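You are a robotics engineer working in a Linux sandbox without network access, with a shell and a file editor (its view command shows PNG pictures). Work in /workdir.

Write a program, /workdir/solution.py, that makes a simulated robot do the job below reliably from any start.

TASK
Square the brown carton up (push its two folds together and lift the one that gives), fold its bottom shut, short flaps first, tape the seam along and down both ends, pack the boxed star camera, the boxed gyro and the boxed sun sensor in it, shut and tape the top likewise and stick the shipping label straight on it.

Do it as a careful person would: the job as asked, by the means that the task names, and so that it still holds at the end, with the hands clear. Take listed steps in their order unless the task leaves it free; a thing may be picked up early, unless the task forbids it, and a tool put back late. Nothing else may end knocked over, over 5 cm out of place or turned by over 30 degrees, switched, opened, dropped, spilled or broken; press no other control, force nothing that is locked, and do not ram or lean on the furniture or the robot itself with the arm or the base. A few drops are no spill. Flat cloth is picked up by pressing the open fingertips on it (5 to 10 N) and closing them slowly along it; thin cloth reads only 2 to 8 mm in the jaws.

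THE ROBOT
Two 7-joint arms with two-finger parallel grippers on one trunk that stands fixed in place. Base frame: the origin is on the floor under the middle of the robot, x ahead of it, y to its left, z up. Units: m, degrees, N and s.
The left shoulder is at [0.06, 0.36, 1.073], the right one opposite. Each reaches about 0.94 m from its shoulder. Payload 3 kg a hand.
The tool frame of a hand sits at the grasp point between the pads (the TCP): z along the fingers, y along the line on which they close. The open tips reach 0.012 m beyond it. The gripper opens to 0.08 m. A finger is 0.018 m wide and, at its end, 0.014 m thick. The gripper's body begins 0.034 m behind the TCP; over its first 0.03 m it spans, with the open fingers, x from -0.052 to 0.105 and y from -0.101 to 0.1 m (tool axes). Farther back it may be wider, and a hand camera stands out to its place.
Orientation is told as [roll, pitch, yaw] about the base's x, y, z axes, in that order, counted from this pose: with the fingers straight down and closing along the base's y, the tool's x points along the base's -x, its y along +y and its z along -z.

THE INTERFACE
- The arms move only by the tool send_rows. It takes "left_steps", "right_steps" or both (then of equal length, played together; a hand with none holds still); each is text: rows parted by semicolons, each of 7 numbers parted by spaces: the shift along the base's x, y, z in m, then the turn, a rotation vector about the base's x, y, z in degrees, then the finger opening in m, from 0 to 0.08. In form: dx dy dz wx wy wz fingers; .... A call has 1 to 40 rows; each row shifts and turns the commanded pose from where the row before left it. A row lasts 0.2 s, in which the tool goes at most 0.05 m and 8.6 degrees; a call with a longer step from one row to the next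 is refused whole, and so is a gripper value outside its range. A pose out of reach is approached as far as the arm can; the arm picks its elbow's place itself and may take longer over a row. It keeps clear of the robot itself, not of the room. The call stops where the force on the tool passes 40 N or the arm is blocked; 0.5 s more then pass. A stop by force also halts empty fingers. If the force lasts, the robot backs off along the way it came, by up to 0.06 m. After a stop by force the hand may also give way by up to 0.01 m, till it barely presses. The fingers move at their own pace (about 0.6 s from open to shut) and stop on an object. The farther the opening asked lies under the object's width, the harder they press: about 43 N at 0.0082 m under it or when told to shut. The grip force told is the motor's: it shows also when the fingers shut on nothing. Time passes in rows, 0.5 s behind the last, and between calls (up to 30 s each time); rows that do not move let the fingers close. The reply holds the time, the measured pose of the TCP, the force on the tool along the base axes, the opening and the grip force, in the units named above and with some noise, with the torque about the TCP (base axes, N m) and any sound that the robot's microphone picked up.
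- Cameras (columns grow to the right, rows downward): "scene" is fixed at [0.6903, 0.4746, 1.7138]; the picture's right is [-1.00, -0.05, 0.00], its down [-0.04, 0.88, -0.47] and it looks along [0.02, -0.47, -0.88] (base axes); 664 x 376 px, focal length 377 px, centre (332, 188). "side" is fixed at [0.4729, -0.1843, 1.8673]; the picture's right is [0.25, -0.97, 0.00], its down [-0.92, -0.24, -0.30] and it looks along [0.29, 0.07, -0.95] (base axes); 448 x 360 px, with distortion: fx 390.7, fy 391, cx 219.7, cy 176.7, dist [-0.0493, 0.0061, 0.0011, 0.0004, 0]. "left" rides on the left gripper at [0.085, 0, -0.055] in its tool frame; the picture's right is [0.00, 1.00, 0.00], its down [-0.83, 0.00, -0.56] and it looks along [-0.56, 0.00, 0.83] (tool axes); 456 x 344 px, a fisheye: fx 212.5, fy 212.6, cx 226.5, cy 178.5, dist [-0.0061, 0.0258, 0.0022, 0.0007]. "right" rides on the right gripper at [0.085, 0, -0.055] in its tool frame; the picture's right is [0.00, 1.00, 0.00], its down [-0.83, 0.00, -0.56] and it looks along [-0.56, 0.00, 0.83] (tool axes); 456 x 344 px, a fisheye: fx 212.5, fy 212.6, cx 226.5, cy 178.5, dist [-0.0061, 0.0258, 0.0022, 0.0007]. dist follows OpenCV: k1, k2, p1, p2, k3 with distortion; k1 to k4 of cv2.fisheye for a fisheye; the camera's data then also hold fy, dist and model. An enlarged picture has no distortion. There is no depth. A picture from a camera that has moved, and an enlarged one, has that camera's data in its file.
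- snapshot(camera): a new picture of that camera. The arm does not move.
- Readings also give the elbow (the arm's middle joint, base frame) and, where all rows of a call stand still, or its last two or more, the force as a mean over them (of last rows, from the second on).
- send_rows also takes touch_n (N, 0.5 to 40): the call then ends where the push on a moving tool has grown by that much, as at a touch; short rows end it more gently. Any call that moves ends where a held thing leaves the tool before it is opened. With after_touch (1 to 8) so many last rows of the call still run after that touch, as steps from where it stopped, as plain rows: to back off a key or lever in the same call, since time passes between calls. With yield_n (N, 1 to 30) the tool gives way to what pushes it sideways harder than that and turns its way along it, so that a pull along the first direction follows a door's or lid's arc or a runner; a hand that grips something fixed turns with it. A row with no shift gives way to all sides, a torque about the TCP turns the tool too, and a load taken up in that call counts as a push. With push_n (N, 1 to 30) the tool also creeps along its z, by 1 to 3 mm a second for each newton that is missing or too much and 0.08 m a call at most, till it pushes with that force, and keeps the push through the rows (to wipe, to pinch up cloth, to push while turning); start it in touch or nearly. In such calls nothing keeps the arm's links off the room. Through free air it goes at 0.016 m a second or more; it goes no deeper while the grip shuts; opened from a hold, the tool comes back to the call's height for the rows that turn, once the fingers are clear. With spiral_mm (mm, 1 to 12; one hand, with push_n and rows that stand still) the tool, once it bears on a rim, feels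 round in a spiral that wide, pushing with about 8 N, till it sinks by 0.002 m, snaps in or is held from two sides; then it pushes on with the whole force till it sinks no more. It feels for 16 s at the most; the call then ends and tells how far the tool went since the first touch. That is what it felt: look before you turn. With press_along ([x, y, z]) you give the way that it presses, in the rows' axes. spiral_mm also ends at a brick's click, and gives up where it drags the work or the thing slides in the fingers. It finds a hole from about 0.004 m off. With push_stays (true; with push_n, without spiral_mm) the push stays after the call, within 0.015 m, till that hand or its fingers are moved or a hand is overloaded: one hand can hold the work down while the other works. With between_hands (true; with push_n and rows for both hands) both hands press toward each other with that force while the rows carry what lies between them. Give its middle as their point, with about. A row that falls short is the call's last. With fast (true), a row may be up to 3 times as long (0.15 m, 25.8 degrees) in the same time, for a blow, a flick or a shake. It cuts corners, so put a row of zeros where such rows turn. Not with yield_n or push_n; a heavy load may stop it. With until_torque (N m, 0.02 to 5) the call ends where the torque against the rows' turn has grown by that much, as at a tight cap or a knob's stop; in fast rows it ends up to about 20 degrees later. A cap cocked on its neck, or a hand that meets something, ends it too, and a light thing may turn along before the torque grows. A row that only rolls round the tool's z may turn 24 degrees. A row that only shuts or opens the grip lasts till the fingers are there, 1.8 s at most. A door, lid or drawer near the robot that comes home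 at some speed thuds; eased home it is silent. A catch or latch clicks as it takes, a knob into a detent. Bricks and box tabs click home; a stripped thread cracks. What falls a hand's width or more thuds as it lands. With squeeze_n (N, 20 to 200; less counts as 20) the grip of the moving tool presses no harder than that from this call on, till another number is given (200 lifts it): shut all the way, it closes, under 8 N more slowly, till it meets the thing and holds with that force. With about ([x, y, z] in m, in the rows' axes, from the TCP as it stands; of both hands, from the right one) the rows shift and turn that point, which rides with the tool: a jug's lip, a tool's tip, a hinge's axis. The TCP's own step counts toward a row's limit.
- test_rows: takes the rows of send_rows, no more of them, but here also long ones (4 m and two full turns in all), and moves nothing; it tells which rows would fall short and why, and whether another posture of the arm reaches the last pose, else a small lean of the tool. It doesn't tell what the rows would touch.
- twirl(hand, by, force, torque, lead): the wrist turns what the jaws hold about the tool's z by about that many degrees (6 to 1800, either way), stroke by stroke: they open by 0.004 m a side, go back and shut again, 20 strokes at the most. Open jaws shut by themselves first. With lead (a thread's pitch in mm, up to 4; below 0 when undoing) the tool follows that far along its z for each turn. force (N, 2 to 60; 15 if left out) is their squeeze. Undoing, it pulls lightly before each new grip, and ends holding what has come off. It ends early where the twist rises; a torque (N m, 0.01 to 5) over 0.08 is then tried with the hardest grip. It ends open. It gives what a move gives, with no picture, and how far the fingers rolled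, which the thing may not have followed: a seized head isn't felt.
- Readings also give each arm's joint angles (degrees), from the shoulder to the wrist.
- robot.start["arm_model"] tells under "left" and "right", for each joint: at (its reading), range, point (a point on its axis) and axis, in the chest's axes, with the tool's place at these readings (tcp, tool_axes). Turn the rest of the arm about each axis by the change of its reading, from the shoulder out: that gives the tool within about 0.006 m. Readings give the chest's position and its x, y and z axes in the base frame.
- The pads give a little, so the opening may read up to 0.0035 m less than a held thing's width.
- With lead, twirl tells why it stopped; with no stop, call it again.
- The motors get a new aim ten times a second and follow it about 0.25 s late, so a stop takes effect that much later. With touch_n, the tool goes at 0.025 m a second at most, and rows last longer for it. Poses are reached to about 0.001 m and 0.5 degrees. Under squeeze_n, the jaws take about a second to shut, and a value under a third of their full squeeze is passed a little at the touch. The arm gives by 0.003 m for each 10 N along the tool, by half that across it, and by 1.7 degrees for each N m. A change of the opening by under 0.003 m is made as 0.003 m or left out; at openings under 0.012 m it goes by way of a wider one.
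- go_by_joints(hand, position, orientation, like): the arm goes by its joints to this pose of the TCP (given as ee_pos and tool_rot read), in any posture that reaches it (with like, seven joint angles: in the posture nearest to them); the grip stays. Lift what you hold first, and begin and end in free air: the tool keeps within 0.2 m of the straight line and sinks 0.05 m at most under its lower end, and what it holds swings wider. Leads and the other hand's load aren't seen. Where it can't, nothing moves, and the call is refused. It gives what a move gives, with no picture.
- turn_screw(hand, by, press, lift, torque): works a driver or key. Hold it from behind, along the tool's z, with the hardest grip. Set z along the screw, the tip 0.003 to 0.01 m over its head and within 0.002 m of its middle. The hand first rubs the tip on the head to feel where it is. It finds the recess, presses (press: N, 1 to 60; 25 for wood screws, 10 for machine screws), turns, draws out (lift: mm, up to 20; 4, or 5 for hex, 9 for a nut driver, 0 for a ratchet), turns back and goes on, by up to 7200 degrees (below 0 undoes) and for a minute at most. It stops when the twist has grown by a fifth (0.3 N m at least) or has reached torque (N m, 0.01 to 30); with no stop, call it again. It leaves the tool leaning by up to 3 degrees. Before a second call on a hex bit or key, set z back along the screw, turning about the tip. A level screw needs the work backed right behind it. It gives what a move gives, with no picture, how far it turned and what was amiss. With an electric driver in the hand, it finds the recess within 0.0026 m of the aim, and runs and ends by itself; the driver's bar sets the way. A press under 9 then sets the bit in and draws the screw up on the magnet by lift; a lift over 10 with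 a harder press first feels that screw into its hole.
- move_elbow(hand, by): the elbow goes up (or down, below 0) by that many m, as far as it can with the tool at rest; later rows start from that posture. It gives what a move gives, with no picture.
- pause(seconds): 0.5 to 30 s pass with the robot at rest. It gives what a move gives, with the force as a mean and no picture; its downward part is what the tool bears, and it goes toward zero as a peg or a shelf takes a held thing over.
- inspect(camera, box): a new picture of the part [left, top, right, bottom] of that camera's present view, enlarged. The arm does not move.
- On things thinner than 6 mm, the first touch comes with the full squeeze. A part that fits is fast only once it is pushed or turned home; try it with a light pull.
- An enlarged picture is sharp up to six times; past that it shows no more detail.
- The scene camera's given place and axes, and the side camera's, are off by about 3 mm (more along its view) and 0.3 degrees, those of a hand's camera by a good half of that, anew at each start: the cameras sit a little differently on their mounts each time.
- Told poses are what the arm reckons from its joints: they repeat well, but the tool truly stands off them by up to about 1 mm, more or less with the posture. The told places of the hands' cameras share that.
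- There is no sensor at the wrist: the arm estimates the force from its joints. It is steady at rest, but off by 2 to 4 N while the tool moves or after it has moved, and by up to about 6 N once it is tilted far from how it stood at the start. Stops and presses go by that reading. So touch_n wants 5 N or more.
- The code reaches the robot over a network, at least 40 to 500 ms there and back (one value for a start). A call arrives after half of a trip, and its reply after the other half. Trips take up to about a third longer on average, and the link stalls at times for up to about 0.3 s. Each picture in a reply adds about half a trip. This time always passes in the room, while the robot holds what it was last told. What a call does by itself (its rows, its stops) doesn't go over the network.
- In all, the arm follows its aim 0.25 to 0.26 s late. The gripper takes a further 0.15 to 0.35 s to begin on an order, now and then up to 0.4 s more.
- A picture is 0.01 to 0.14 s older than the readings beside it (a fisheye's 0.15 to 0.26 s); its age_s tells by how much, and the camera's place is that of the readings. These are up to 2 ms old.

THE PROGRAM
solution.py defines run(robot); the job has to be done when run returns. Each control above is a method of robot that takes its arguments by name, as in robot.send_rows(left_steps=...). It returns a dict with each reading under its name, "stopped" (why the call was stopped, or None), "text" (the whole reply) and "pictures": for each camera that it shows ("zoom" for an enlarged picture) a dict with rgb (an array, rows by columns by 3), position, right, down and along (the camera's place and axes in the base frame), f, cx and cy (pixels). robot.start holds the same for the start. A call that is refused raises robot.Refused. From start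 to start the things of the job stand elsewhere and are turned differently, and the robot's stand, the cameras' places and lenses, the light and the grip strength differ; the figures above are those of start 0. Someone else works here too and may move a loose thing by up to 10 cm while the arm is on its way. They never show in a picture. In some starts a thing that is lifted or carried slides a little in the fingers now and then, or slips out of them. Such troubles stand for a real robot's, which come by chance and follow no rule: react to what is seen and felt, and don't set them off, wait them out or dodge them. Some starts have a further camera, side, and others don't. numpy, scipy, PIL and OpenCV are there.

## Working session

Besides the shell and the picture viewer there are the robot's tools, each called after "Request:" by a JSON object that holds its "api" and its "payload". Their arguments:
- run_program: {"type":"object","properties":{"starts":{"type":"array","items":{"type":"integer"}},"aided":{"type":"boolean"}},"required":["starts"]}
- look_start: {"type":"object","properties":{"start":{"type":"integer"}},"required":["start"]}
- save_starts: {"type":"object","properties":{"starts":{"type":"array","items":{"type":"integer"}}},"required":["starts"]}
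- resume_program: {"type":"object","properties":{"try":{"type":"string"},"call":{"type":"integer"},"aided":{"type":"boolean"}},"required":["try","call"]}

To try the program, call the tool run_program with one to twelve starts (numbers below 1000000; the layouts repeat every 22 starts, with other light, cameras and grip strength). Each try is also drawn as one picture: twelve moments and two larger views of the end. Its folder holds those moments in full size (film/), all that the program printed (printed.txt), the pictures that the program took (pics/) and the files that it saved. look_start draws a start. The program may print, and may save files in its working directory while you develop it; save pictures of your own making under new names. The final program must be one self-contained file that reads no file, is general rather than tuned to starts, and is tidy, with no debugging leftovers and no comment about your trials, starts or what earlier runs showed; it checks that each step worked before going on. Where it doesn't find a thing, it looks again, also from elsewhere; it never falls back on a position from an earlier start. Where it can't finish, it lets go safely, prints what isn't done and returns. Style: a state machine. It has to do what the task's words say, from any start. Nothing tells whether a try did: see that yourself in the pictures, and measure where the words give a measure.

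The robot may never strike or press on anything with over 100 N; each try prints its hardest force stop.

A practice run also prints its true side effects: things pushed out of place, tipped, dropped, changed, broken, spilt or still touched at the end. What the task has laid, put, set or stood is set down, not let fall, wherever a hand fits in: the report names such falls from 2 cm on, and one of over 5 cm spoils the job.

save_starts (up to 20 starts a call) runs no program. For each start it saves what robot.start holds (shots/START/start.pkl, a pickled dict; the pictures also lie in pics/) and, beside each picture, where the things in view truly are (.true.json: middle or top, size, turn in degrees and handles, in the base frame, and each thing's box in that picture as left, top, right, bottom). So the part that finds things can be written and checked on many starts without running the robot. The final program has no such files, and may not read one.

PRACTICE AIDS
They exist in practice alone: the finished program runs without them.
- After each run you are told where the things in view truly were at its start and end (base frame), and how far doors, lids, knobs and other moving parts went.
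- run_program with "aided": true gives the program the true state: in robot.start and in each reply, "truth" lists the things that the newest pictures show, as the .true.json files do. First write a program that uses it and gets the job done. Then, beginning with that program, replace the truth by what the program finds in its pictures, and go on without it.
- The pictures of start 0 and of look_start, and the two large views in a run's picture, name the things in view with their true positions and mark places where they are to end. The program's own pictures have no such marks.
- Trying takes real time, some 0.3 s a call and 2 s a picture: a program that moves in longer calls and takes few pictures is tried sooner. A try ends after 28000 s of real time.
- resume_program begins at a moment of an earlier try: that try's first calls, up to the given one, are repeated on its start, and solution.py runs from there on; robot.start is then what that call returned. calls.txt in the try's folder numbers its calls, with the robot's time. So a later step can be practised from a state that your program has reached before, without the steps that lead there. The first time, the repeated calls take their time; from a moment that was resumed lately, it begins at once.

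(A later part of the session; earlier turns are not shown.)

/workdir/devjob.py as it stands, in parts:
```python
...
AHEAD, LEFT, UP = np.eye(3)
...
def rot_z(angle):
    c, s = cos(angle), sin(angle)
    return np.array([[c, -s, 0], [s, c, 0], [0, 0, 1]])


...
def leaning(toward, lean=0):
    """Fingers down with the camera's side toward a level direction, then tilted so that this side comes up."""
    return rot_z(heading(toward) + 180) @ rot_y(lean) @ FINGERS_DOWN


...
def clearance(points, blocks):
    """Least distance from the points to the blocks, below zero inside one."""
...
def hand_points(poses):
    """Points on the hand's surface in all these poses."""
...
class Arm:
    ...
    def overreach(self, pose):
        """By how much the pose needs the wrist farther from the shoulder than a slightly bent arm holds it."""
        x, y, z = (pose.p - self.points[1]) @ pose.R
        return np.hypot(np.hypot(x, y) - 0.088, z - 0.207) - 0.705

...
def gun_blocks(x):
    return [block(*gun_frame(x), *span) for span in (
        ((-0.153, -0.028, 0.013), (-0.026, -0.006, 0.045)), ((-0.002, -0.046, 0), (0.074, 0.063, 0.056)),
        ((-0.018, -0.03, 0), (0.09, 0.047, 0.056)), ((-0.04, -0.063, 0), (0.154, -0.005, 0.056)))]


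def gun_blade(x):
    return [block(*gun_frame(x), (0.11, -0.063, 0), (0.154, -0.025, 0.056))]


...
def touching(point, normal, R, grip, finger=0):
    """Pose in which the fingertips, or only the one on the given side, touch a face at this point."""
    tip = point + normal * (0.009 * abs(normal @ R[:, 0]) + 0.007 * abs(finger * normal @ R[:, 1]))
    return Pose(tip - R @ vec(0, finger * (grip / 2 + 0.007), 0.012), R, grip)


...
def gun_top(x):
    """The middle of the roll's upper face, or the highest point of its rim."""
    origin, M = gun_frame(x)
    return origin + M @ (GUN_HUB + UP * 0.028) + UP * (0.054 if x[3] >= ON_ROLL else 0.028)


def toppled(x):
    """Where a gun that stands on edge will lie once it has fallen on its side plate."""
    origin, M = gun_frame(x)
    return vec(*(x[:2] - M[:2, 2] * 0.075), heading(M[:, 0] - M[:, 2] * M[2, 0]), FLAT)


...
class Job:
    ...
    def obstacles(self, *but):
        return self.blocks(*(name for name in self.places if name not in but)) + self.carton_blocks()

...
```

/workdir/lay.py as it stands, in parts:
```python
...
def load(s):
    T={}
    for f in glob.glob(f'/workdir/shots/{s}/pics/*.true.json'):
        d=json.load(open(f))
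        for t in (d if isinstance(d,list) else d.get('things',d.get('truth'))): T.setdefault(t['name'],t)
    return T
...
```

View /workdir/v/a.png

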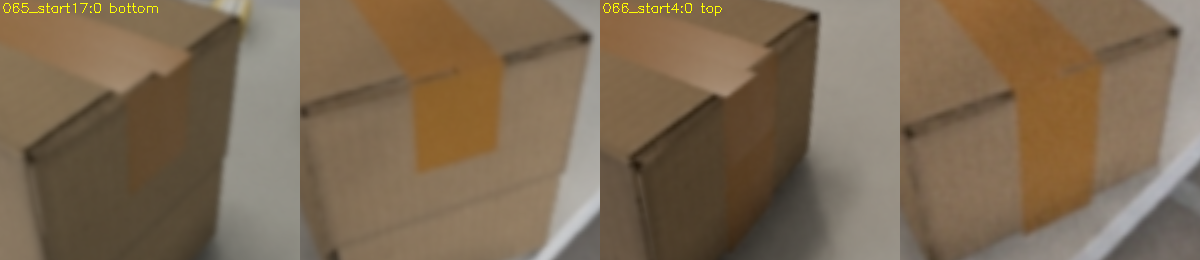

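```bash
cd /workdir && cat lg.sh; grep -n "STATE\|^[a-z_]*:\|find_fallen tape\|slip tape" runs/062_start28/log.txt | cut -c1-210 | sed -n 1,200p | grep -v "STATE check\|STATE fold\|STATE tip" | tail -70
```

```text
#!/bin/bash
# lg.sh run [from] [to]
sed -n "/STATE ${2:-}/,/STATE ${3:-zzz}/p" /workdir/runs/$1/log.txt | grep -v " snap \(left\|right\)" | sed 's/q\[[^]]*\]//g; s/truth: brown carton//; s/ [lr]t=-\?0.[0-9]//g; s/ send//; s/; the commanded pose.*//; s/the force on the tool //; s/  */ /g' | cut -c1-${W:-200}
41:STATE make_room call 21 t=42 wall=73
58:    slip tape gun [0. 0. 0.] truth: red tape gun [0.8, -0.461, 0.814] y0.0 t0
67:STATE make_room call 35 t=62 wall=108
68:STATE square_up call 35 t=62 wall=108
129:STATE turn_for_taping call 69 t=137 wall=228
160:STATE tape call 87 t=174 wall=281
184:    slip tape gun [0. 0. 0.] truth: red tape gun [0.806, -0.243, 1.041] y158.0 t90
235:STATE put_gun_back call 122 t=246 wall=413
238:    slip tape gun [0. 0. 0.] truth: red tape gun [0.801, -0.461, 0.812] y0.0 t2
299:STATE spread_flaps call 159 t=310 wall=496
313:STATE turn_for_packing call 167 t=326 wall=515
330:STATE pack call 177 t=346 wall=539
342:pack: the fingers missed the gyro
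343:STATE recover call 184 t=358 wall=553
359:STATE set_right call 194 t=372 wall=569
360:STATE pack call 194 t=372 wall=569
388:STATE push_gyro_to_wall call 209 t=397 wall=604
405:STATE pack call 219 t=415 wall=626
437:STATE pack call 237 t=444 wall=666
483:STATE turn_for_taping call 263 t=491 wall=729
514:STATE tape call 281 t=531 wall=801
540:tape: stopped in row 14 (right hand): the held thing left the tool; the commanded pose is now the measured one
541:STATE recover call 295 t=557 wall=853
555:    find_fallen tape gun: [  0.8246  -0.1943 -15.2736   1.    ] fits [(0.7, 0.55, [0.825, -0.194, -15.274, 1.0]), (0.7, 0.55, [0.825, -0.194, -15.075, 1.0]), (0.7, 0.55, [0.823, -0.194, -15.101, 1.0]), (0.5
556:STATE set_right call 307 t=575 wall=882
562:    find_fallen tape gun: [  0.8231  -0.1945 -15.0224   1.    ] fits [(0.62, 0.52, [0.823, -0.195, -15.022, 1.0]), (0.36, 0.39, [0.82, -0.198, -35.022, 0.0]), (0.28, 0.28, [0.812, -0.201, -32.96, 3.0]), (0.
576:STATE set_right call 320 t=605 wall=920
582:    find_fallen tape gun: [  0.7639  -0.278  -14.309    1.    ] fits [(0.63, 0.58, [0.764, -0.278, -14.309, 1.0]), (0.37, 0.44, [0.761, -0.283, -33.621, 0.0]), (0.3, 0.3, [0.756, -0.285, -29.403, 3.0]), (0.
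597:set_right: stopped in row 15 (right hand): the held thing left the tool; the commanded pose is now the measured one
598:STATE recover call 332 t=630 wall=954
610:    find_fallen tape gun: [  0.6681  -0.2737 -16.707    2.    ] fits [(0.91, 0.91, [0.668, -0.274, -16.707, 2.0]), (0.91, 0.91, [0.667, -0.273, -16.756, 2.0]), (0.77, 0.91, [0.668, -0.272, -16.019, 3.0]), (
611:STATE set_right call 342 t=644 wall=971
617:    find_fallen tape gun: [  0.6656  -0.2711 -16.4244   2.    ] fits [(0.87, 0.87, [0.666, -0.271, -16.424, 2.0]), (0.87, 0.87, [0.666, -0.271, -16.427, 2.0]), (0.87, 0.86, [0.666, -0.271, -15.87, 2.0]), (0
629:STATE set_right call 353 t=672 wall=1004
635:    find_fallen tape gun: [  0.6396  -0.2963 -12.8776   2.    ] fits [(0.87, 0.85, [0.64, -0.296, -12.878, 2.0]), (0.87, 0.86, [0.641, -0.296, -13.079, 2.0]), (0.87, 0.85, [0.639, -0.296, -12.909, 2.0]), (0
642:STATE set_right call 362 t=694 wall=1029
648:    find_fallen tape gun: [  0.5938  -0.4237 -38.4181   0.    ] fits [(0.89, 0.82, [0.594, -0.424, -38.418, 0.0]), (0.52, 0.76, [0.598, -0.422, -19.293, 1.0]), (0.46, 0.47, [0.583, -0.435, -39.043, 3.0]), (
649:STATE set_right call 367 t=702 wall=1036
650:STATE tape call 367 t=702 wall=1036
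672:    slip tape gun [0.0074 0.0011 1.    ] truth: red tape gun [0.805, -0.249, 0.965] y157.0 t90
675:tape: the tape gun has slid in the fingers
676:STATE recover call 381 t=729 wall=1076
683:    slip tape gun [0. 0. 0.] truth: red tape gun [0.594, -0.424, 0.813] y-39.0 t1
700:STATE set_right call 397 t=756 wall=1114
701:STATE tape call 397 t=756 wall=1114
723:    slip tape gun [0.0101 0.     0.    ] truth: red tape gun [0.809, -0.243, 0.965] y158.0 t90
726:tape: the tape gun has slid in the fingers
727:STATE recover call 411 t=785 wall=1167
734:recover: stopped in row 11 (right hand): the held thing left the tool; the commanded pose is now the measured one
735:STATE recover call 416 t=795 wall=1188
750:    find_fallen tape gun: [   0.8877   -0.2013 -121.759     2.    ] fits [(0.85, 0.67, [0.888, -0.201, -121.759, 2.0]), (0.85, 0.67, [0.888, -0.202, -121.273, 2.0]), (0.85, 0.67, [0.888, -0.201, -121.461, 2
751:STATE set_right call 429 t=816 wall=1225
757:    find_fallen tape gun: [   0.8867   -0.2019 -122.5535    2.    ] fits [(0.9, 0.91, [0.887, -0.202, -122.554, 2.0]), (0.9, 0.91, [0.887, -0.201, -122.286, 2.0]), (0.41, 0.66, [0.942, -0.139, -125.255, 3.0
758:set_right: the tape gun is out of reach
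759:STATE recover call 434 t=829 wall=1240
771:    find_fallen tape gun: [   0.8884   -0.2018 -121.5377    2.    ] fits [(0.84, 0.67, [0.888, -0.202, -121.538, 2.0]), (0.84, 0.67, [0.888, -0.202, -121.496, 2.0]), (0.84, 0.66, [0.888, -0.201, -121.366, 2
772:STATE set_right call 444 t=844 wall=1263
778:    find_fallen tape gun: [   0.8868   -0.2003 -122.3265    2.    ] fits [(0.89, 0.91, [0.887, -0.2, -122.326, 2.0]), (0.9, 0.9, [0.887, -0.2, -122.272, 2.0]), (0.41, 0.65, [0.947, -0.14, -128.179, 3.0]), (
779:set_right: the tape gun is out of reach
780:STATE recover call 449 t=856 wall=1280
792:    find_fallen tape gun: [   0.8882   -0.2019 -121.6211    2.    ] fits [(0.84, 0.67, [0.888, -0.202, -121.621, 2.0]), (0.84, 0.66, [0.887, -0.202, -121.576, 2.0]), (0.84, 0.66, [0.888, -0.202, -121.622, 2
793:STATE set_right call 459 t=871 wall=1305
799:    find_fallen tape gun: [   0.8872   -0.201  -122.5051    2.    ] fits [(0.9, 0.91, [0.887, -0.201, -122.505, 2.0]), (0.9, 0.9, [0.886, -0.201, -121.804, 2.0]), (0.4, 0.66, [0.949, -0.141, -129.38, 3.0]),
800:set_right: the tape gun is out of reach
801:STATE recover call 464 t=884 wall=1324
813:    find_fallen tape gun: [   0.8884   -0.2022 -121.4336    2.    ] fits [(0.85, 0.67, [0.888, -0.202, -121.434, 2.0]), (0.85, 0.67, [0.888, -0.202, -121.733, 2.0]), (0.85, 0.67, [0.888, -0.202, -121.622, 2
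814:STATE set_right call 474 t=899 wall=1347
820:    find_fallen tape gun: [   0.8873   -0.201  -122.3801    2.    ] fits [(0.91, 0.91, [0.887, -0.201, -122.38, 2.0]), (0.9, 0.9, [0.887, -0.202, -122.366, 2.0]), (0.4, 0.66, [0.941, -0.137, -124.505, 3.0])
821:set_right: the tape gun is out of reach
822:STATE recover call 479 t=912 wall=1361
```

```bash
cd /workdir && sed -n 150,291p src/5_paths.py
```

```text
    def pose(self, name, x):
        toward, opening = rot_z(x[2] + self.turn)[:, 0], min(self.width(name, x) + 0.022, OPEN)
        return rolled(box_grip(name, x, toward, self.lean, self.overhang, opening), self.roll)

    def way(self, name, x):
        """The poses on the way down to the box. Where it barely fits, one finger goes first and nudges it."""
        pose = self.pose(name, x)
        if pose.grip - self.width(name, x) > 0.008:
            return [shifted(pose, UP * 0.045), pose]
        across = pose.R[:, 1]
        first = shifted(rolled(pose, 11), UP * 0.018 - across * 0.003)
        return [shifted(first, UP * 0.03 - across * 0.005), shifted(first, across * -0.005), shifted(first, across * 0.005),
                shifted(pose, UP * 0.01 + across * 0.005), shifted(pose, across * 0.0025)]

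    def unease(self, name, x):
        return abs(self.lean) / 30 + abs(self.overhang) * 40 + abs(self.roll) / 7 + 3 * (self.width(name, x) > 0.072)


def rolled(pose, angle):
    """The pose tipped so that the finger on the positive side is the higher one."""
    return Pose(pose.p, Rotation.from_rotvec(np.cross(pose.R[:, 1], UP) * angle, degrees=True).as_matrix() @ pose.R, pose.grip)


def packing_grips(name):
    way = PACKING[name]
    return [BoxGrip(hand, turn + 90 * way.long_grip, way.lean, way.overhang, 0) for hand in HANDS for turn in (0, 180)]


def moving_grips(name, x):
    length, width, _ = box_size(name, x)
    spans = {0: length, 180: length, **({90: width, 270: width} if length < OPEN else {})}
    return [BoxGrip(hand, turn, lean, side * (span / 2 - 0.012), roll) for hand in HANDS for turn, span in spans.items()
            for lean in range(-50, 51, 10) for side in (-1, 0, 1) for roll in ((0,) if turn % 180 or lean else (0, -15, 15))]


def tumbling_grips(name, x):
    """Grips on a top edge of a box that is on its side or end, each with what it becomes once the box is tipped on.

    A box goes from its side to its end, and from its end to lying flat.
    """
    length, width, height = box_size(name, x)
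    turns, span = ((0, 180), length) if x[3] == ON_SIDE else ((90, 270), width)
    return {BoxGrip(hand, turn, lean, side * (0.006 - span / 2), 0): BoxGrip(hand, 0, lean - 90 * side, side * (height / 2 - 0.006), 0)
            for hand in HANDS for turn in turns for side, lean in ((1, 55), (-1, -35))}


def gun_top(x):
    """The middle of the roll's upper face, or the highest point of its rim."""
    origin, M = gun_frame(x)
    return origin + M @ (GUN_HUB + UP * 0.028) + UP * (0.054 if x[3] >= ON_ROLL else 0.028)


def toppled(x):
    """Where a gun that stands on edge will lie once it has fallen on its side plate."""
    origin, M = gun_frame(x)
    return vec(*(x[:2] - M[:2, 2] * 0.075), heading(M[:, 0] - M[:, 2] * M[2, 0]), FLAT)


def handle_end(x, side, lean):
    """The fingers on the end of the gun's handle, with the camera toward its nose if the side is positive."""
    origin, M = gun_frame(x)
    return Pose(origin + M @ HANDLE_END - UP * 0.004, leaning(M[:, 0] * side, lean), 0.05)


def laying_down(x, side, slope):
    """The fingers on the handle's end of a gun that slopes down to its nose, and will lie flat at x."""
    origin, M = gun_frame(x)
    nose = origin + M @ (GUN_NOSE + AHEAD * slope / 4000)
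    return Pose(nose + M @ rot_y(slope) @ (HANDLE_END - GUN_NOSE), leaning(M[:, 0] * side, side * 0.6 * slope), 0.0)


def pinching(tip, ahead, pitch, grip):
    """The fingers one above the other with their tips at this place, in a plane that slopes down ahead by the pitch.

    They come from the side within that plane, which keeps the wrist bent.
    """
    R = axes_from(ahead * cos(pitch) - UP * sin(pitch), UP) @ rot_y(PINCH_SWING)
    return Pose(tip - R[:, 2] * 0.012, R, grip)


def peeling(feeder, back, up, grip, pitch=36):
    """The fingers at the label's end that stands out from the feeder."""
    middle, M = placed(feeder, FEEDER_TOP)
    return pinching(middle - M[:, 0] * (0.019 + back) + UP * up, M[:, 0], pitch, grip)


def laying(x, slope, pitch, up=0.0, grip=0.0, back=0.0):
    """The hand that holds the label's near end while the rest slopes down to where it will lie at x."""
    middle, M = placed(x, LABEL_HEIGHT + up)
    ahead = M[:, 0]
    crease = middle + (ahead * 1.5 + (UP * sin(slope) - ahead * cos(slope)) * 2) * LABEL_THIRD
    return pinching(crease + (UP * sin(pitch) - ahead * cos(pitch)) * (PINCH_TO_CREASE + back), ahead, pitch, grip)


def held_label_shape(pose, x):
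    """The label's two free thirds. x: its slip in the fingers, and how far each third bends up from their plane."""
    held = slipped(pose, x[:3])
    across, up, ahead = (held.R @ rot_y(-PINCH_SWING)).T
    edge = held.p + held.R[:, 2] * 0.012 + ahead * PINCH_TO_CREASE + np.outer((-1, 1), across * LABEL_HALF_WIDTH)
    parts = []
    for bend in x[3:]:
        before, edge = edge, edge + (ahead * cos(bend) + up * sin(bend)) * LABEL_THIRD
        parts.append(("paper", np.vstack([before, edge])))
    return parts


def pressing(x, along, up, lean=0):
    """Both fingertips over the label that lies at x."""
    middle, M = placed(x, LABEL_HEIGHT + up)
    return touching(middle + M[:, 0] * along, UP, leaning(M[:, 0], lean), 0.03)


def low_points(steps):
    points = hand_points([pose for step in steps for pose in step.values()])
    return points[points[:, 2] < TABLE + 0.11]


def tipping_room(form, x):
    tip = tipping(form, x, x[1])
    return np.vstack([low_points([tipping_step(tip, share, gap) for share in (0, 1) for gap in (0, 0.02)]), turning_room(x)])


def squaring_room(work_y):
    """Points that the hands and the carton pass close over the table while it is squared up at this place."""
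    x = vec(WORK_X, work_y, 0, 2)
    return np.vstack([low_points(squaring_steps(x, work_y, SLIDING[2:] + OPENING + EASING, 1)), skin(tube_blocks(x)),
                      tipping_room("lying", x + (0, 0, 0, 80))])


def upending_room(upend_y):
    return tipping_room("on end", vec(WORK_X, upend_y, 0))


def turning_room(x):
    return np.vstack([placed(x)[0] + CIRCLE * radius + UP * 0.03 for radius in (0.03, 0.06, 0.09, 0.12, 0.145)])


def sliding_room(x, work_y):
    carton = [tube_blocks(x + (vec(WORK_X, work_y, 0, x[3]) - x) * share)[0] for share in (0, 0.5)]
    return np.vstack([low_points(squaring_steps(x, work_y, SLIDING[:3], 3) + [squaring_step(x, work_y, SLIDING[0])]),
                      skin(carton)])
```

```bash
cd /workdir && sed -n 530,600p runs/062_start28/log.txt | grep -v " snap " | sed 's/q\[[^]]*\]//g' | cut -c1-330; sed -n 724,760p runs/062_start28/log.txt | grep -v " snap " | sed 's/q\[[^]]*\]//g' | cut -c1-330
```

```text
 truth: brown carton [0.623, -0.091, 0.792] y160.0 t90 rt=92.6 bt=90.4 ft=90.3 bb=90.0 fb=90.1 lt=90.4 lb=89.8
 [291 549s] take:1477 send | R [ 0.7635 -0.4767 0.7696] F[-2 -1 1] g0.0218 
 truth: brown carton [0.623, -0.091, 0.792] y160.0 t90 rt=92.6 bt=90.4 ft=90.3 bb=90.0 fb=90.1 lt=90.4 lb=89.7
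 [293 550s] take:1484 send | R [ 0.7639 -0.4771 0.7934] F[-1 0 -6] g0.0218 
 truth: brown carton [0.623, -0.091, 0.792] y160.0 t90 rt=92.6 bt=90.4 ft=90.3 bb=90.0 fb=90.0 lt=90.4 lb=89.7
 [294 554s] travel:1399 send | R [ 0.7809 -0.3536 0.9552] F[-1 0 -2] g0.0 
 TEXT stopped in row 14 (right hand): the held thing left the tool; the commanded pose is now the measured one
 [295 557s] tape:1839 send | L [0.5718 0.0118 0.8966] F[1 2 2] g0.0773 
 truth: brown carton [0.623, -0.091, 0.792] y160.0 t90 rt=92.6 bt=53.3 ft=53.2 lt=90.4 bb=90.0 fb=90.0 lb=89.7 lw=87.5 roller [-0.3283 -0.3368 -0.0365]
tape: stopped in row 14 (right hand): the held thing left the tool; the commanded pose is now the measured one
STATE recover call 295 t=557 wall=853
 [296 558s] free_hands:2042 send | R [ 0.7813 -0.3532 0.9554] F[-2 -1 -2] g0.0 
 [297 560s] free_hands:2045 send | L [0.5718 0.0115 0.8967] F[1 2 2] g0.0773 
 [298 562s] free_hands:2045 send | R [ 0.7813 -0.3532 0.9554] F[-2 -1 -2] g0.0152 
 [299 563s] free_hands:2045 send | L [0.5616 0.0149 0.9391] F[1 1 1] g0.0773  | R [ 0.7845 -0.3693 0.992 ] F[ 1 0 -3] g0.0152 
 [300 565s] free_hands:2045 send | L [0.5616 0.0145 1.0668] F[2 0 0] g0.0773  | R [ 0.769 -0.37 1.0697] F[ 1 -1 -3] g0.0152 
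 [301 569s] look_from:1403 send | L [0.5622 0.196 1.1363] F[0 1 2] g0.0773  | R [ 0.5626 -0.2318 1.1391] F[-2 0 0] g0.0799 
 [302 572s] look_from:1405 go_b | R [ 0.5625 -0.2316 1.1388] F[-2 0 -2] g0.0799 
    find top: [ 0.6476 -0.0165 69.      3.9062 90.     90.     51.0625 56.3125] fits [(0.97, 0.9)] truth: brown carton [0.623, -0.091, 0.792] y160.0 t90 brown carton inside [0.649, -0.019, 0.748] y160.0 tNone ft=53.2 bt=53.3 rt=92.6 lt=90.4 lw=87.5 fb=90.0 bb=90.0
 [305 575s] look_from:1403 send | L [0.6703 0.2695 1.099 ] F[2 1 2] g0.0773  | R [ 0.6702 -0.2196 1.1002] F[-2 0 -2] g0.0799 
    find_fallen tape gun: [  0.8246  -0.1943 -15.2736   1.    ] fits [(0.7, 0.55, [0.825, -0.194, -15.274, 1.0]), (0.7, 0.55, [0.825, -0.194, -15.075, 1.0]), (0.7, 0.55, [0.823, -0.194, -15.101, 1.0]), (0.56, 0.22, [0.669, -0.076, 145.236, 1.0])] truth: red tape gun [0.822, -0.193, 0.767] y-15.0 t176
STATE set_right call 307 t=575 wall=882
 [308 582s] travel:1399 send | L [0.5494 0.42 1.1012] F[2 1 0] g0.0773 
 [309 584s] look_from:1403 send | R [ 0.7513 -0.3157 0.9789] F[-1 0 0] g0.0799 
 [311 588s] look_from:1403 send | R [ 0.7864 -0.1708 0.9784] F[-1 -1 -1] g0.0799 
    find_fallen tape gun: [  0.8231  -0.1945 -15.0224   1.    ] fits [(0.62, 0.52, [0.823, -0.195, -15.022, 1.0]), (0.36, 0.39, [0.82, -0.198, -35.022, 0.0]), (0.28, 0.28, [0.812, -0.201, -32.96, 3.0]), (0.23, 0.24, [0.809, -0.206, -32.491, 2.0])] truth: red tape gun [0.822, -0.193, 0.767] y-15.0 t176
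 [313 591s] travel:1399 send | L [0.5499 0.4199 1.1012] F[2 1 1] g0.0773 
 [314 592s] travel:1399 send | R [ 0.7197 -0.2497 1.0696] F[-1 1 0] g0.0799 
 [315 596s] travel:1399 go_b | R [ 0.72 -0.2503 1.0706] F[1 0 0] g0.0799 
 [316 598s] travel:1399 send | R [ 0.8186 -0.2093 0.8699] F[-1 0 0] g0.0155 
 [317 599s] draw:2140 send | R [ 0.8195 -0.2093 0.8357] F[ 0 0 -2] g0.0155 
 truth: brown carton [0.623, -0.091, 0.792] y160.0 t90 lw=87.5 lt=90.4 lb=89.7 ft=53.2 fb=90.0 bt=53.3 bb=90.0 rt=92.6
 [318 601s] draw:2141 send | R [ 0.8202 -0.2091 0.8107] F[-2 0 1] g0.0155 
 TEXT stopped in row 1 (right hand): the force on the tool changed by as much as was asked; the commanded pose now lies on the row's line, as far along as the tool got
 truth: brown carton [0.623, -0.091, 0.792] y160.0 t90 lw=87.5 lt=90.4 lb=89.7 ft=53.2 fb=90.0 bb=90.0 bt=53.3 rt=92.6
 [319 604s] draw:2143 send | R [ 0.7604 -0.2967 0.8114] F[0 2 4] g0.0155 
 truth: brown carton [0.623, -0.091, 0.792] y160.0 t90 lw=87.5 lt=90.4 lb=89.7 ft=53.2 fb=90.0 bb=90.0 bt=53.3 rt=92.6 rb=89.7
 [320 605s] draw:2144 send | R [ 0.7594 -0.2995 0.8781] F[-2 0 -1] g0.0155 
 truth: brown carton [0.623, -0.091, 0.792] y160.0 t90 lw=87.5 lt=90.4 ft=53.2 lb=89.7 fb=90.0 bt=53.3 rt=92.6 bb=90.0
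STATE set_right call 320 t=605 wall=920
 [321 606s] travel:1399 send | L [0.5499 0.4198 1.1012] F[1 1 2] g0.0773 
 [322 609s] look_from:1403 send | R [ 0.6899 -0.4052 0.9786] F[-2 -2 -5] g0.0799 
 [324 612s] look_from:1403 send | R [ 0.7251 -0.2617 0.9784] F[ 0 -2 -1] g0.0799 
    find_fallen tape gun: [  0.7639  -0.278  -14.309    1.    ] fits [(0.63, 0.58, [0.764, -0.278, -14.309, 1.0]), (0.37, 0.44, [0.761, -0.283, -33.621, 0.0]), (0.3, 0.3, [0.756, -0.285, -29.403, 3.0]), (0.25, 0.29, [0.756, -0.293, -31.496, 2.0])] truth: red tape gun [0.763, -0.277, 0.767] y-15.0 t176
 [326 615s] travel:1399 send | R [ 0.6399 -0.2295 0.833 ] F[-1 1 -2] g0.05 
 [327 616s] flip_gun:2208 send | R [ 0.64 -0.2293 0.8027] F[-1 0 -1] g0.05 
 truth: brown carton [0.623, -0.091, 0.792] y160.0 t90 ft=53.2 fb=90.0 lt=90.4 lw=87.5 lb=89.7 rt=92.6 bb=90.0 bt=53.3
 [328 618s] flip_gun:2209 send | R [ 0.6402 -0.2291 0.7629] F[ 0 -2 0] g0.05 
 truth: brown carton [0.623, -0.091, 0.792] y160.0 t90 fb=90.0 ft=53.2 lb=89.7 lw=87.5 lt=90.4 bb=90.0 rt=92.6 bt=53.3
 [329 621s] flip_gun:2210 send | R [ 0.6402 -0.2291 0.7629] F[-1 -2 1] g0.0218 
 truth: brown carton [0.623, -0.091, 0.792] y160.0 t90 fb=90.0 ft=53.2 lb=89.7 lw=87.5 lt=90.4 bb=90.0 rt=92.6 bt=53.3
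 [330 626s] flip_gun:2213 send | R [ 0.6399 -0.229 1.0924] F[-1 -1 -6] g0.0218 
 truth: brown carton [0.623, -0.091, 0.792] y160.0 t90 ft=53.2 lt=90.4 bt=53.3 rt=92.6 lw=87.5 fb=90.0 lb=89.7
 [331 627s] flip_gun:2214 send | R [ 0.64 -0.2288 1.0931] F[-1 -1 -7] g0.0218 
 truth: brown carton [0.623, -0.091, 0.792] y160.0 t90 ft=53.2 lt=90.4 bt=53.3 rt=92.6 lw=87.5 fb=90.0 lb=89.7
 [332 630s] flip_gun:2215 send | R [ 0.817 -0.2752 1.0702] F[ 1 0 -1] g0.0111 
 TEXT stopped in row 15 (right hand): the held thing left the tool; the commanded pose is now the measured one
 truth: brown carton [0.623, -0.091, 0.792] y160.0 t90 lt=90.4 ft=53.2 lw=87.5 bt=53.3 lb=89.7 fb=90.0 rt=92.6
set_right: stopped in row 15 (right hand): the held thing left the tool; the commanded pose is now the measured one
STATE recover call 332 t=630 wall=954
 [333 632s] free_hands:2045 send | L [0.55 0.42 1.1011] F[2 1 1] g0.0773 
 [334 633s] free_hands:2045 send | R [ 0.8169 -0.2754 1.07 ] F[ 0 0 -1] g0.0152 
 [411 785s] tape:1839 send | L [0.5708 0.0111 0.8998] F[1 2 1] g0.0777 
 truth: brown carton [0.622, -0.091, 0.792] y160.0 t90 rt=92.5 bt=53.3 ft=53.2 lt=90.4 bb=90.0 fb=90.0 lb=89.7 roller [-0.158 -0.1503 -0.0098]
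tape: the tape gun has slid in the fingers
STATE recover call 411 t=785 wall=1167
 [412 786s] free_hands:2045 send | L [0.5709 0.0112 0.8997] F[1 2 1] g0.0777 
 [413 788s] free_hands:2045 send | L [0.5609 0.0144 0.9421] F[2 2 0] g0.0777  | R [ 0.8005 -0.2411 1.0306] F[ 2 0 -6] g0.0218 
 [414 790s] free_hands:2045 send | L [0.561 0.0144 1.07 ] F[1 1 1] g0.0777  | R [ 0.801 -0.2411 1.0709] F[ 1 -2 -8] g0.0218 
 [415 793s] travel:1399 send | L [0.5484 0.4196 1.0996] F[2 1 1] g0.0777 
 [416 795s] travel:1399 send | R [ 0.6992 -0.3131 0.9656] F[ 2 0 -2] g0.0 
 TEXT stopped in row 11 (right hand): the held thing left the tool; the commanded pose is now the measured one
recover: stopped in row 11 (right hand): the held thing left the tool; the commanded pose is now the measured one
STATE recover call 416 t=795 wall=1188
 [417 797s] free_hands:2042 send | R [ 0.6992 -0.3132 0.9655] F[ 1 0 -1] g0.0 
 [418 798s] free_hands:2045 send | L [0.5483 0.4193 1.0997] F[2 2 2] g0.0777 
 [419 800s] free_hands:2045 send | R [ 0.6992 -0.3132 0.9655] F[ 1 -1 -1] g0.0152 
 [420 801s] free_hands:2045 send | L [0.5483 0.4196 1.1445] F[1 2 0] g0.0777  | R [ 0.7002 -0.3299 1.0021] F[ 0 -1 -4] g0.0152 
 [421 802s] free_hands:2045 send | L [0.5483 0.4194 1.1444] F[1 1 1] g0.0777  | R [ 0.6995 -0.3297 1.07 ] F[ 1 0 -4] g0.0152 
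 [422 807s] look_from:1403 send | L [0.5619 0.197 1.1395] F[2 2 2] g0.0777  | R [ 0.5626 -0.2313 1.1406] F[ 0 0 -2] g0.0799 
 [423 810s] look_from:1405 go_b | L [0.5617 0.1971 1.1393] F[1 2 2] g0.0777 
 [424 813s] look_from:1405 go_b | R [ 0.562 -0.2313 1.1407] F[0 0 0] g0.0799 
    find top: [ 0.6476 -0.0162 68.4375  4.375  90.     90.     54.4375 58.75  ] fits [(0.97, 0.92)] truth: brown carton [0.622, -0.091, 0.792] y160.0 t90 brown carton inside [0.649, -0.019, 0.748] y160.0 tNone ft=53.2 bt=53.3 rt=92.5 lt=90.4 lw=87.5 fb=90.0 bb=90.0
 [427 816s] look_from:1403 send | L [0.67 0.2704 1.1 ] F[2 2 1] g0.0777  | R [ 0.6697 -0.2192 1.1002] F[ 0 -2 0] g0.0799 
    find_fallen tape gun: [   0.8877   -0.2013 -121.759     2.    ] fits [(0.85, 0.67, [0.888, -0.201, -121.759, 2.0]), (0.85, 0.67, [0.888, -0.202, -121.273, 2.0]), (0.85, 0.67, [0.888, -0.201, -121.461, 2.0]), (0.84, 0.67, [0.888, -0.202, -121.011, 2.0])] truth: red tape gun [0.886, -0.2, 0.789] y-122.0 t90
STATE set_right call 429 t=816 wall=1225
 [430 823s] travel:1399 send | L [0.5498 0.4197 1.1005] F[1 2 1] g0.0777 
 [431 826s] look_from:1403 send | R [ 0.8151 -0.3237 0.9777] F[ 0 1 -1] g0.0799 
 [433 829s] look_from:1403 send | R [ 0.7877 -0.1914 0.98 ] F[ 1 -1 0] g0.0799 
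    find_fallen tape gun: [   0.8867   -0.2019 -122.5535    2.    ] fits [(0.9, 0.91, [0.887, -0.202, -122.554, 2.0]), (0.9, 0.91, [0.887, -0.201, -122.286, 2.0]), (0.41, 0.66, [0.942, -0.139, -125.255, 3.0]), (0.4, 0.65, [0.942, -0.139, -125.179, 3.0])] truth: red tape gun [0.886, -0.2, 0.789] y-122.0 t90
set_right: the tape gun is out of reach
STATE recover call 434 t=829 wall=1240
 [435 833s] free_hands:2045 send | L [0.5499 0.4196 1.1002] F[1 2 2] g0.0777 
```

```bash
cd /workdir && sed -n 1,150p src/5_paths.py; sed -n 95,294p src/1_base.py
```

```text
# ---------------------------------------------------------------- how the hands work the carton

WORK_X = 0.66
PACKING_PLACE = vec(0.625, 0, 0)
TAPE_X, TAPE_TURN = 0.643, 72
SHUT = 0.0075
FLOOR = TABLE + 0.005
LABEL_PLACE = vec(-0.03, 0.01, 0)
GUN_GRIP = vec(-0.037, -0.0165, 0.029)
HANDLE_END, GUN_NOSE = vec(-0.132, -0.0165, 0.029), vec(0.15, -0.0165, 0)
GUN_ROLLER = vec(-0.1795, -0.0335, 0)
GUN_POSTURE, TAPE_POSTURE = vec(-22, 45, 32, 82, -27, 63, 15), vec(-50, 55, 63, 95, 61, 47, 66)
PINCH_SWING, PINCH_TO_CREASE = 32, 0.024
PINCH_POSTURE = vec(-20, 50, 30, 100, -125, 50, 20)

Packing = namedtuple("Packing", "long_grip lean overhang across floor")
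PACKING = {"gyro": Packing(False, 28, 0.025, 0.012, 0.0), "sun sensor": Packing(True, 28, 0.0, -0.037, 0.0),
           "star camera": Packing(False, 12, 0.008, 0.02, BOXES["gyro"].size[2])}


def touching(point, normal, R, grip, finger=0):
    """Pose in which the fingertips, or only the one on the given side, touch a face at this point."""
    tip = point + normal * (0.009 * abs(normal @ R[:, 0]) + 0.007 * abs(finger * normal @ R[:, 1]))
    return Pose(tip - R @ vec(0, finger * (grip / 2 + 0.007), 0.012), R, grip)


def back_at(point, R, grip, depth=0.012):
    """Pose with the fingers' side that faces away from the camera at the point."""
    return Pose(point - R @ vec(-0.009, 0, depth), R, grip)


Squaring = namedtuple("Squaring", "opening roll left_tilt right_tilt squeeze lift slid")
SLIDING = [Squaring(2, 0, -22, 22, -0.008, 0, 0), Squaring(2, 0, -22, 22, 0.002, 0, 0), Squaring(2, 0, -22, 22, 0.002, 0, 1),
           Squaring(2, 0, -22, 22, -0.004, 0, 1), Squaring(2, 0, 10, 10, -0.004, 0, 1), Squaring(2, 0, 10, 10, 0.01, 0, 1)]
OPENING = [Squaring(*stage, 1) for stage in (
    (2, 0, 10, 10, 0.01, 0), (10, 0, 10, 10, 0.01, 0), (30, 0, 10, 15, 0.005, 0), (55, 2, 14, 20, 0.002, 0),
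    (90, 15, 28, 20, 0, 0.005), (115, 32, 33, 13, 0, 0.01), (134, 48, 36, 3, 0, 0.01))]
EASING = OPENING[-1:] + [Squaring(*stage, 1) for stage in (
    (115, 30, 35, 13, 0, 0.003), (100, 14, 36, 20, 0, 0), (90, 8, 33, 20, 0, 0), (85, 8, 30, 20, -0.02, 0))]


def squaring_step(x, work_y, stage):
    """The hands on the two folds of the carton that lay at x: it slides, opens, and rolls over its right edge."""
    origin, M = placed(x[:3] + (vec(WORK_X, work_y, 0) - x[:3]) * stage.slid)
    left = M[:, 1]
    edge = origin + left * (0.1 * sin(stage.roll) ** 2 - HALF_LENGTH) + UP * (CARD + stage.lift)
    low = edge + 2 * HALF_LENGTH * (left * cos(stage.roll) + UP * sin(stage.roll))
    rise = stage.opening - stage.roll
    high = edge + 2 * HALF_WIDTH * (UP * sin(rise) - left * cos(rise)) + UP * CARD
    push = unit(high - low) * stage.squeeze
    return {"left": back_at(low + push, leaning(left, -stage.left_tilt), 0.04),
            "right": back_at(high - push, leaning(-left, stage.right_tilt), 0.04, 0.004)}


def squaring_steps(x, work_y, stages, parts=4):
    return [squaring_step(x, work_y, Squaring(*between))
            for a, b in zip(stages, stages[1:]) for between in np.linspace(a, b, parts + 1)[1:]]


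Tipping = namedtuple("Tipping", "half start end turn roll height")


def tipping(form, x, work_y):
    """How both hands, pressing on two walls, turn the carton that is in this form a quarter away from the robot."""
    if form == "lying":
        ring = tube_ring(x)
        return Tipping(HALF_LENGTH + CARD, ring.mean(0), vec(WORK_X, work_y, TABLE + 0.1255), x[2], 35, TABLE + 0.16)
    if form == "bottom":
        return Tipping(HALF_WIDTH + CARD, placed(x, TABLE + 0.126)[0], vec(WORK_X + 0.01, work_y, TABLE + 0.1135),
                       x[2] - 90, 30, TABLE + 0.185)
    origin, M = placed(x, TABLE + 0.1135)
    return Tipping(HALF_WIDTH + CARD, origin - M[:, 0] * 0.025, vec(WORK_X + 0.01, work_y, TABLE + 0.079), x[2], 35,
                   TABLE + 0.175)


def tipping_step(tip, share, gap, height=None, lift=0.0):
    middle = tip.start + (tip.end - tip.start) * share
    middle[2] = (height or middle[2]) + lift
    M = rot_z(tip.turn * (1 - share)) @ rot_y(90 * share - tip.roll)
    return {hand: back_at(middle + M[:, 1] * side * (tip.half + gap), M @ leaning(LEFT * side, -45), 0.03)
            for hand, side in SIDE.items()}


def short_flap_step(rim, M, angle, radius, tilt, gap=0.0):
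    """Each hand's inner finger on the outside of a short flap that leans in by the angle."""
    step = {}
    for hand, side in SIDE.items():
        out = M[:, 1] * side
        normal = out * cos(angle) + UP * sin(angle)
        point = rim + out * HALF_LENGTH + (UP * cos(angle) - out * sin(angle)) * radius + normal * (CARD + gap)
        step[hand] = touching(point, normal, axes_from(-UP * cos(tilt) - out * sin(tilt), M[:, 1]), OPEN, -side)
    return step


def long_flap_step(rim, M, angle, radius, tilt, gap=0.0, inside=False):
    """Each hand's fingertips on the outside or the inside of a long flap that leans in by the angle."""
    step = {}
    for hand, side in SIDE.items():
        out = M[:, 0] * side
        normal = (out * cos(angle) + UP * sin(angle)) * (-1 if inside else 1)
        point = rim + UP * 0.004 + out * HALF_WIDTH + (UP * cos(angle) - out * sin(angle)) * radius
        point += normal * (gap if inside else gap + CARD)
        step[hand] = touching(point, normal, leaning(out, -tilt), 0.06 if inside else OPEN)
    return step


def shutting(top, M, angle, press=0.0):
    """One fingertip on each long flap near the seam's end, following their arcs so as not to shove the carton."""
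    radius, seam = 0.05, M[:, 1]
    up = radius * cos(angle) + CARD * (sin(angle) - 1) - press
    opening = 2 * (HALF_WIDTH - radius * sin(angle) + CARD * cos(angle))
    return touching(top + seam * 0.075 + UP * up, UP, leaning(seam, -30), min(opening, OPEN))


def flap_pinch(rim, turn, short, angle, grip, back=0.0):
    """The fingers astride the middle of the short flap on the seam's positive end, or of the negative long flap."""
    out = rot_z(turn) @ (LEFT if short else -AHEAD)
    hinge = rim + (out * HALF_LENGTH if short else out * HALF_WIDTH + UP * 0.004)
    along, normal = UP * cos(angle) - out * sin(angle), out * cos(angle) + UP * sin(angle)
    return Pose(hinge + normal * CARD / 2 + along * (0.065 + back), axes_from(-along, -normal if short else normal), grip)


def gun_grip(x, grip):
    origin, M = placed(x)
    return Pose(origin + M @ GUN_GRIP, leaning(-M[:, 0]), grip)


def taping_pose(top, M, along, up, angle):
    """The gun's roller at this place on the seam's plane, with the gun's nose swung forward by the angle."""
    nose, side = M[:, 1] * sin(angle) - UP * cos(angle), -M[:, 1] * cos(angle) - UP * sin(angle)
    R = np.column_stack([-nose, side, np.cross(-nose, side)])
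    return Pose(top + M[:, 1] * along + UP * up - R @ GUN_ROLLER, R, 0.0)


def box_grip(name, x, toward, lean, overhang, grip):
    """The fingers on a box's sides near its top, with its middle behind them by the overhang."""
    return Pose(placed(x, x[4] + box_size(name, x)[2] - 0.006)[0] + toward * overhang, leaning(toward, lean), grip)


class BoxGrip(namedtuple("BoxGrip", "hand turn lean overhang roll")):
    """A way to hold a box: the hand's turn against the box's length, its lean, and its place along the box.

    A hand that is rolled toward one finger reaches farther.
    """

    def width(self, name, x):
        return box_size(name, x)[0 if self.turn % 180 else 1]

    return Pose(pose.p + by, pose.R, pose.grip if grip is None else grip)


def gripping(pose, grip):
    return Pose(pose.p, pose.R, grip)


def raised(pose, height):
    return shifted(pose, UP * max(0, height - pose.p[2]))


def slipped(pose, slip):
    """Where the hand would be, had it gone along with a thing that slipped by (x, z, turn) between its pads."""
    return Pose(pose.p + pose.R @ vec(slip[0], 0, slip[1]), pose.R @ rot_y(slip[2]), pose.grip)


def making_up_for(pose, slip):
    R = pose.R @ rot_y(-slip[2])
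    return Pose(pose.p - R @ vec(slip[0], 0, slip[1]), R, pose.grip)


def strides(a, b, length, angle):
    """How many strides of at most this length and angle lead from pose a to pose b."""
    turn = np.linalg.norm(rot_vector(b.R @ a.R.T))
    return max(1, int(np.ceil(max(np.linalg.norm(b.p - a.p) / length, turn / angle) - 1e-6)))


def divided(a, b, n):
    """The n poses in equal strides after a up to b."""
    turn = np.radians(rot_vector(b.R @ a.R.T))
    return [Pose(a.p + (b.p - a.p) * i / n, cv2.Rodrigues(turn * i / n)[0] @ a.R, b.grip) for i in range(1, n + 1)]


def densely(poses, length=0.03, angle=10):
    return poses[:1] + [p for a, b in zip(poses, poses[1:]) for p in divided(a, b, strides(a, b, length, angle))]


def block(origin, R, low, high):
    low, high = np.array(low, float), np.array(high, float)
    return Block(origin + R @ (low + high) / 2, R, np.abs(high - low) / 2)


def corners(b):
    return b.centre + (CORNERS * b.half) @ b.R.T


def clearance(points, blocks):
    """Least distance from the points to the blocks, below zero inside one."""
    least = 1.0
    for b in blocks:
        beyond = np.abs((points - b.centre) @ b.R) - b.half
        least = min(least, (np.linalg.norm(beyond.clip(0), axis=1) + beyond.max(1).clip(None, 0)).min())
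    return least


def skin(blocks, spacing=0.018):
    """Points spread over the faces of the blocks."""
    points = []
    for b in blocks:
        grid = np.array(list(itertools.product(*(np.linspace(-1, 1, int(2 * h / spacing) + 2) for h in b.half))))
        points.append(b.centre + (grid[np.abs(grid).max(1) == 1] * b.half) @ b.R.T)
    return np.vstack(points)


# ---------------------------------------------------------------- the robot's shape and kinematics

CAMERA_AT = vec(0.085, 0, -0.055)
CAMERA_AXES = nearest_rotation([[0, -0.827, -0.562], [1, 0, 0], [0, -0.562, 0.827]])


def hand_blocks(pose, camera=True):
    w = pose.grip / 2
    spans = [((-0.024, -0.102, -0.07), (0.024, 0.102, -0.034)), ((-0.032, -0.1, -0.11), (0.032, 0.1, -0.065)),
             ((-0.052, -0.017, -0.082), (-0.02, 0.017, -0.045)), ((-0.046, -0.046, -0.21), (0.046, 0.046, -0.11))]
    for side in (-1, 1):
        spans += [((-0.01, side * w, -0.012), (0.01, side * (w + 0.015), 0.012)),
                  ((-0.011, side * (w + 0.003), -0.034), (0.011, side * (w + 0.027), -0.01))]
    if camera:
        spans += [((0.075, -0.015, -0.082), (0.11, 0.015, -0.049)), ((0.03, -0.01, -0.105), (0.09, 0.01, -0.07))]
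    return [block(pose.p, pose.R, *span) for span in spans]


HAND_SKINS = {}


def hand_points(poses):
    """Points on the hand's surface in all these poses."""
    points = []
    for pose in poses:
        grip = round(pose.grip, 2)
        if grip not in HAND_SKINS:
            HAND_SKINS[grip] = skin(hand_blocks(Pose(np.zeros(3), np.eye(3), grip)))
        points.append(pose.p + HAND_SKINS[grip] @ pose.R.T)
    return np.vstack(points)


def looking(eye, target, grip=OPEN):
    """Pose that puts the hand's camera at eye, aimed at target, with the fingers on the far side."""
    along = unit(target - eye)
    right = unit(np.cross(UP, along))
    R = np.column_stack([right, np.cross(along, right), along]) @ CAMERA_AXES.T
    return Pose(eye - R @ CAMERA_AT, R, grip)


class Arm:
    """Kinematics of one arm, from the model that the robot tells."""

    EASY = vec(0, 15, 0, 110, 0, 65, -20)
    EASY_SPREAD = vec(60, 60, 60, 80, 80, 70, 200)

    def __init__(self, start, hand):
        model = start["arm_model"][hand]
        chest, axes = np.array(start["chest position"]), np.array(start["chest axes"]).T
        self.at, self.range = np.array(model["at"]), np.array(model["range"])
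        self.points = chest + np.array(model["point"]) @ axes.T
        self.axes = np.array([unit(axes @ a) for a in model["axis"]])
        self.skew = np.array([np.cross(np.eye(3), a) for a in self.axes])
        self.tcp = chest + axes @ model["tcp"]
        self.tool = nearest_rotation(axes @ np.array(model["tool_axes"]).T)

    def forward(self, q):
        """Tool position and axes, and each joint's point and axis."""
        t = np.radians(q - self.at)[:, None, None]
        turns = np.eye(3) + np.sin(t) * self.skew + (1 - np.cos(t)) * (self.skew @ self.skew)
        R, shift, points, axes = np.eye(3), np.zeros(3), np.empty((7, 3)), np.empty((7, 3))
        for i in range(7):
            points[i], axes[i] = R @ self.points[i] + shift, R @ self.axes[i]
            R = R @ turns[i]
            shift = points[i] - R @ self.points[i]
        return R @ self.tcp + shift, R @ self.tool, points, axes

    def inverse(self, pose, q, ease=30):
        """Joint angles for the pose, found from q and eased away from the limits; None if out of reach."""
        q = np.array(q, float)
        middle, half = self.range.mean(1), np.ptp(self.range, axis=1) / 2
        for step in range(ease + 25):
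            p, R, points, axes = self.forward(q)
            error = np.r_[pose.p - p, 0.3 * cv2.Rodrigues(pose.R @ R.T)[0].ravel()]
            if step >= ease and np.linalg.norm(error) < 5e-4:
                return q
            J = np.vstack([np.cross(axes, p - points).T, 0.3 * axes.T])
            used = (q - middle) / half
            weighted = np.clip(1 - used ** 12, 0.02, 1)[:, None] * J.T
            inverse = weighted @ np.linalg.inv(J @ weighted + 2e-4 * np.eye(6))
            dq = inverse @ error
            if step < ease:
                pull = -0.3 * used ** 7 - 4 * (q - self.EASY) / self.EASY_SPREAD ** 2
                dq += pull - inverse @ (J @ pull)
            dq *= min(1, 0.4 / (np.abs(dq).max() + 1e-9))
            q = np.clip(q + np.degrees(dq), self.range[:, 0], self.range[:, 1])
        return None

    def strain(self, q):
        """How awkward a posture is: far from the easy one, stretched, or near a limit."""
        room = np.minimum(q - self.range[:, 0], self.range[:, 1] - q)
        return (((q - self.EASY) / self.EASY_SPREAD) ** 2).sum() + ((25 - room).clip(0) ** 2).sum() / 100

    def posture(self, pose):
        """The least awkward joint angles for the pose, or None."""
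        found = [self.inverse(pose, np.r_[self.EASY[:6], roll]) for roll in (-150, -45, 60)]
        return min((q for q in found if q is not None), key=self.strain, default=None)

    def follow(self, q, poses):
        """The joint angles after going straight through the poses from q, or None if they cannot be followed."""
        for pose in densely([Pose(*self.forward(q)[:2], 0), *poses], 0.06, 15)[1:]:
            q = self.inverse(pose, q, ease=3)
            if q is None:
                return None
        return q

    def overreach(self, pose):
        """By how much the pose needs the wrist farther from the shoulder than a slightly bent arm holds it."""
        x, y, z = (pose.p - self.points[1]) @ pose.R
        return np.hypot(np.hypot(x, y) - 0.088, z - 0.207) - 0.705

    def drawn_in(self, pose, allowed=0.0):
        """The pose, shifted level toward the shoulder as far as it takes to bring it within reach."""
        inward = unit((self.points[1] - pose.p) * (1, 1, 0))
        for _ in range(30):
            if self.overreach(pose) <= max(allowed, 0):
                break
            pose = shifted(pose, inward * 0.008)
        return pose

    def lifted(self, pose, height):
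        return self.drawn_in(raised(pose, height), self.overreach(pose))

    def link_clearance(self, q, blocks):
        points = self.forward(q)[2]
        return clearance(np.linspace(points[3], points[4], 12), blocks) - 0.075

    def link_blocks(self, q):
        """Rough blocks round the forearm and the wrist."""
        points = self.forward(q)[2]
        blocks = []
        for a, b in ((points[3], points[4]), (points[4], points[6])):
            R = axes_from(unit(b - a), vec(0.1, 1, 0.01))
            blocks.append(block(a, R, (-0.09, -0.09, -0.06), (0.09, 0.09, np.linalg.norm(b - a) + 0.06)))
        return blocks
```

```bash
cd /workdir && cat > g1.py <<'E'
import pickle,sys
sys.argv=['x']
from devjob import *
import devjob
n,job=pickle.load(open('runs/062_start28/state_429.pkl','rb'))
print(job.places, job.carton, job.edges, job.gun_home, job.gun_rest)
x=job.places['tape gun']; print(gun_top(x), toppled(x))
print([b.centre.round(3) for b in gun_blocks(x)])
top=gun_top(x)
arm=job.body.arms['right']
obst=job.obstacles('tape gun'); blade=gun_blade(x)
for turn in range(-75,76,15):
    row=[]
    for lean in range(0,76,15):
        p=touching(top,UP,leaning(rot_z(turn)[:,0],lean),0.015)
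        pts=hand_points([p])
        row.append('%6.3f %6.3f %6.3f |'%(arm.overreach(p),clearance(pts,obst),clearance(pts,blade)))
    print(turn,*row)
E
python3 g1.py; grep -n "def leaning" -A6 src/1_base.py; ls runs/062_start28/pics | sed -n '/43[0-4]/p'
```

```text
{'label feeder': array([ 0.7919,  0.4301, -1.75  ]), 'leaflet': array([ 1.0889,  0.041 , -0.625 ]), 'tape gun': array([   0.8877,   -0.2013, -121.759 ,    2.    ])} [ 0.6476 -0.0162 68.4375  4.375  90.     90.     54.4375 58.75  ] {'left': 0.6320000000000002, 'right': 0.5560000000000002} [ 0.7504 -0.2477  5.625   0.    ] [ 0.8   -0.461  0.     0.   ]
[ 0.8684 -0.2325  0.8479] [   0.824    -0.1618 -142.659     0.    ]
[array([ 0.936, -0.126,  0.773]), array([ 0.868, -0.232,  0.794]), array([ 0.868, -0.232,  0.794]), array([ 0.866, -0.236,  0.841])]
-75  0.025  0.110  0.001 |  0.021  0.092  0.012 |  0.022  0.071  0.021 |  0.026  0.046  0.027 |  0.034  0.018  0.032 |  0.046  0.009  0.033 |
-60  0.025  0.108 -0.004 |  0.007  0.108  0.002 | -0.006  0.083  0.012 | -0.012  0.054  0.020 | -0.013  0.021  0.024 | -0.007 -0.013  0.028 |
-45  0.025  0.112 -0.004 | -0.005  0.107 -0.004 | -0.029  0.085  0.002 | -0.045  0.056  0.007 | -0.053  0.019  0.016 | -0.052 -0.017  0.021 |
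-30  0.025  0.124 -0.003 | -0.016  0.108 -0.004 | -0.048  0.086 -0.002 | -0.069  0.057 -0.003 | -0.080  0.020 -0.000 | -0.082 -0.017  0.008 |
-15  0.025  0.122 -0.004 | -0.023  0.107 -0.010 | -0.061  0.083 -0.010 | -0.084  0.052 -0.011 | -0.093  0.021 -0.013 | -0.094  0.016 -0.007 |
0  0.025  0.110 -0.003 | -0.027  0.092 -0.010 | -0.067  0.072 -0.015 | -0.090  0.047 -0.014 | -0.093  0.020 -0.016 | -0.086  0.015 -0.017 |
15  0.025  0.090  0.003 | -0.027  0.077 -0.005 | -0.068  0.060 -0.015 | -0.090  0.044 -0.016 | -0.093  0.036 -0.015 | -0.082  0.034 -0.017 |
30  0.025  0.075  0.008 | -0.024  0.068 -0.003 | -0.062  0.062 -0.009 | -0.086  0.058 -0.017 | -0.094  0.057 -0.011 | -0.094  0.054 -0.013 |
45  0.025  0.071  0.013 | -0.017  0.071 -0.004 | -0.051  0.071 -0.016 | -0.073  0.071 -0.017 | -0.084  0.071 -0.016 | -0.086  0.070 -0.016 |
60  0.025  0.073  0.013 | -0.008  0.074 -0.003 | -0.033  0.078 -0.017 | -0.051  0.082 -0.013 | -0.059  0.087 -0.017 | -0.059  0.092 -0.017 |
75  0.025  0.073  0.013 |  0.005  0.082 -0.004 | -0.011  0.092 -0.016 | -0.019  0.101 -0.017 | -0.021  0.110 -0.016 | -0.017  0.118 -0.017 |
89:def leaning(toward, lean=0):
90-    """Fingers down with the camera's side toward a level direction, then tilted so that this side comes up."""
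91-    return rot_z(heading(toward) + 180) @ rot_y(lean) @ FINGERS_DOWN
92-
93-
94-def shifted(pose, by, grip=None):
95-    return Pose(pose.p + by, pose.R, pose.grip if grip is None else grip)
431_right.json
431_right.png
```

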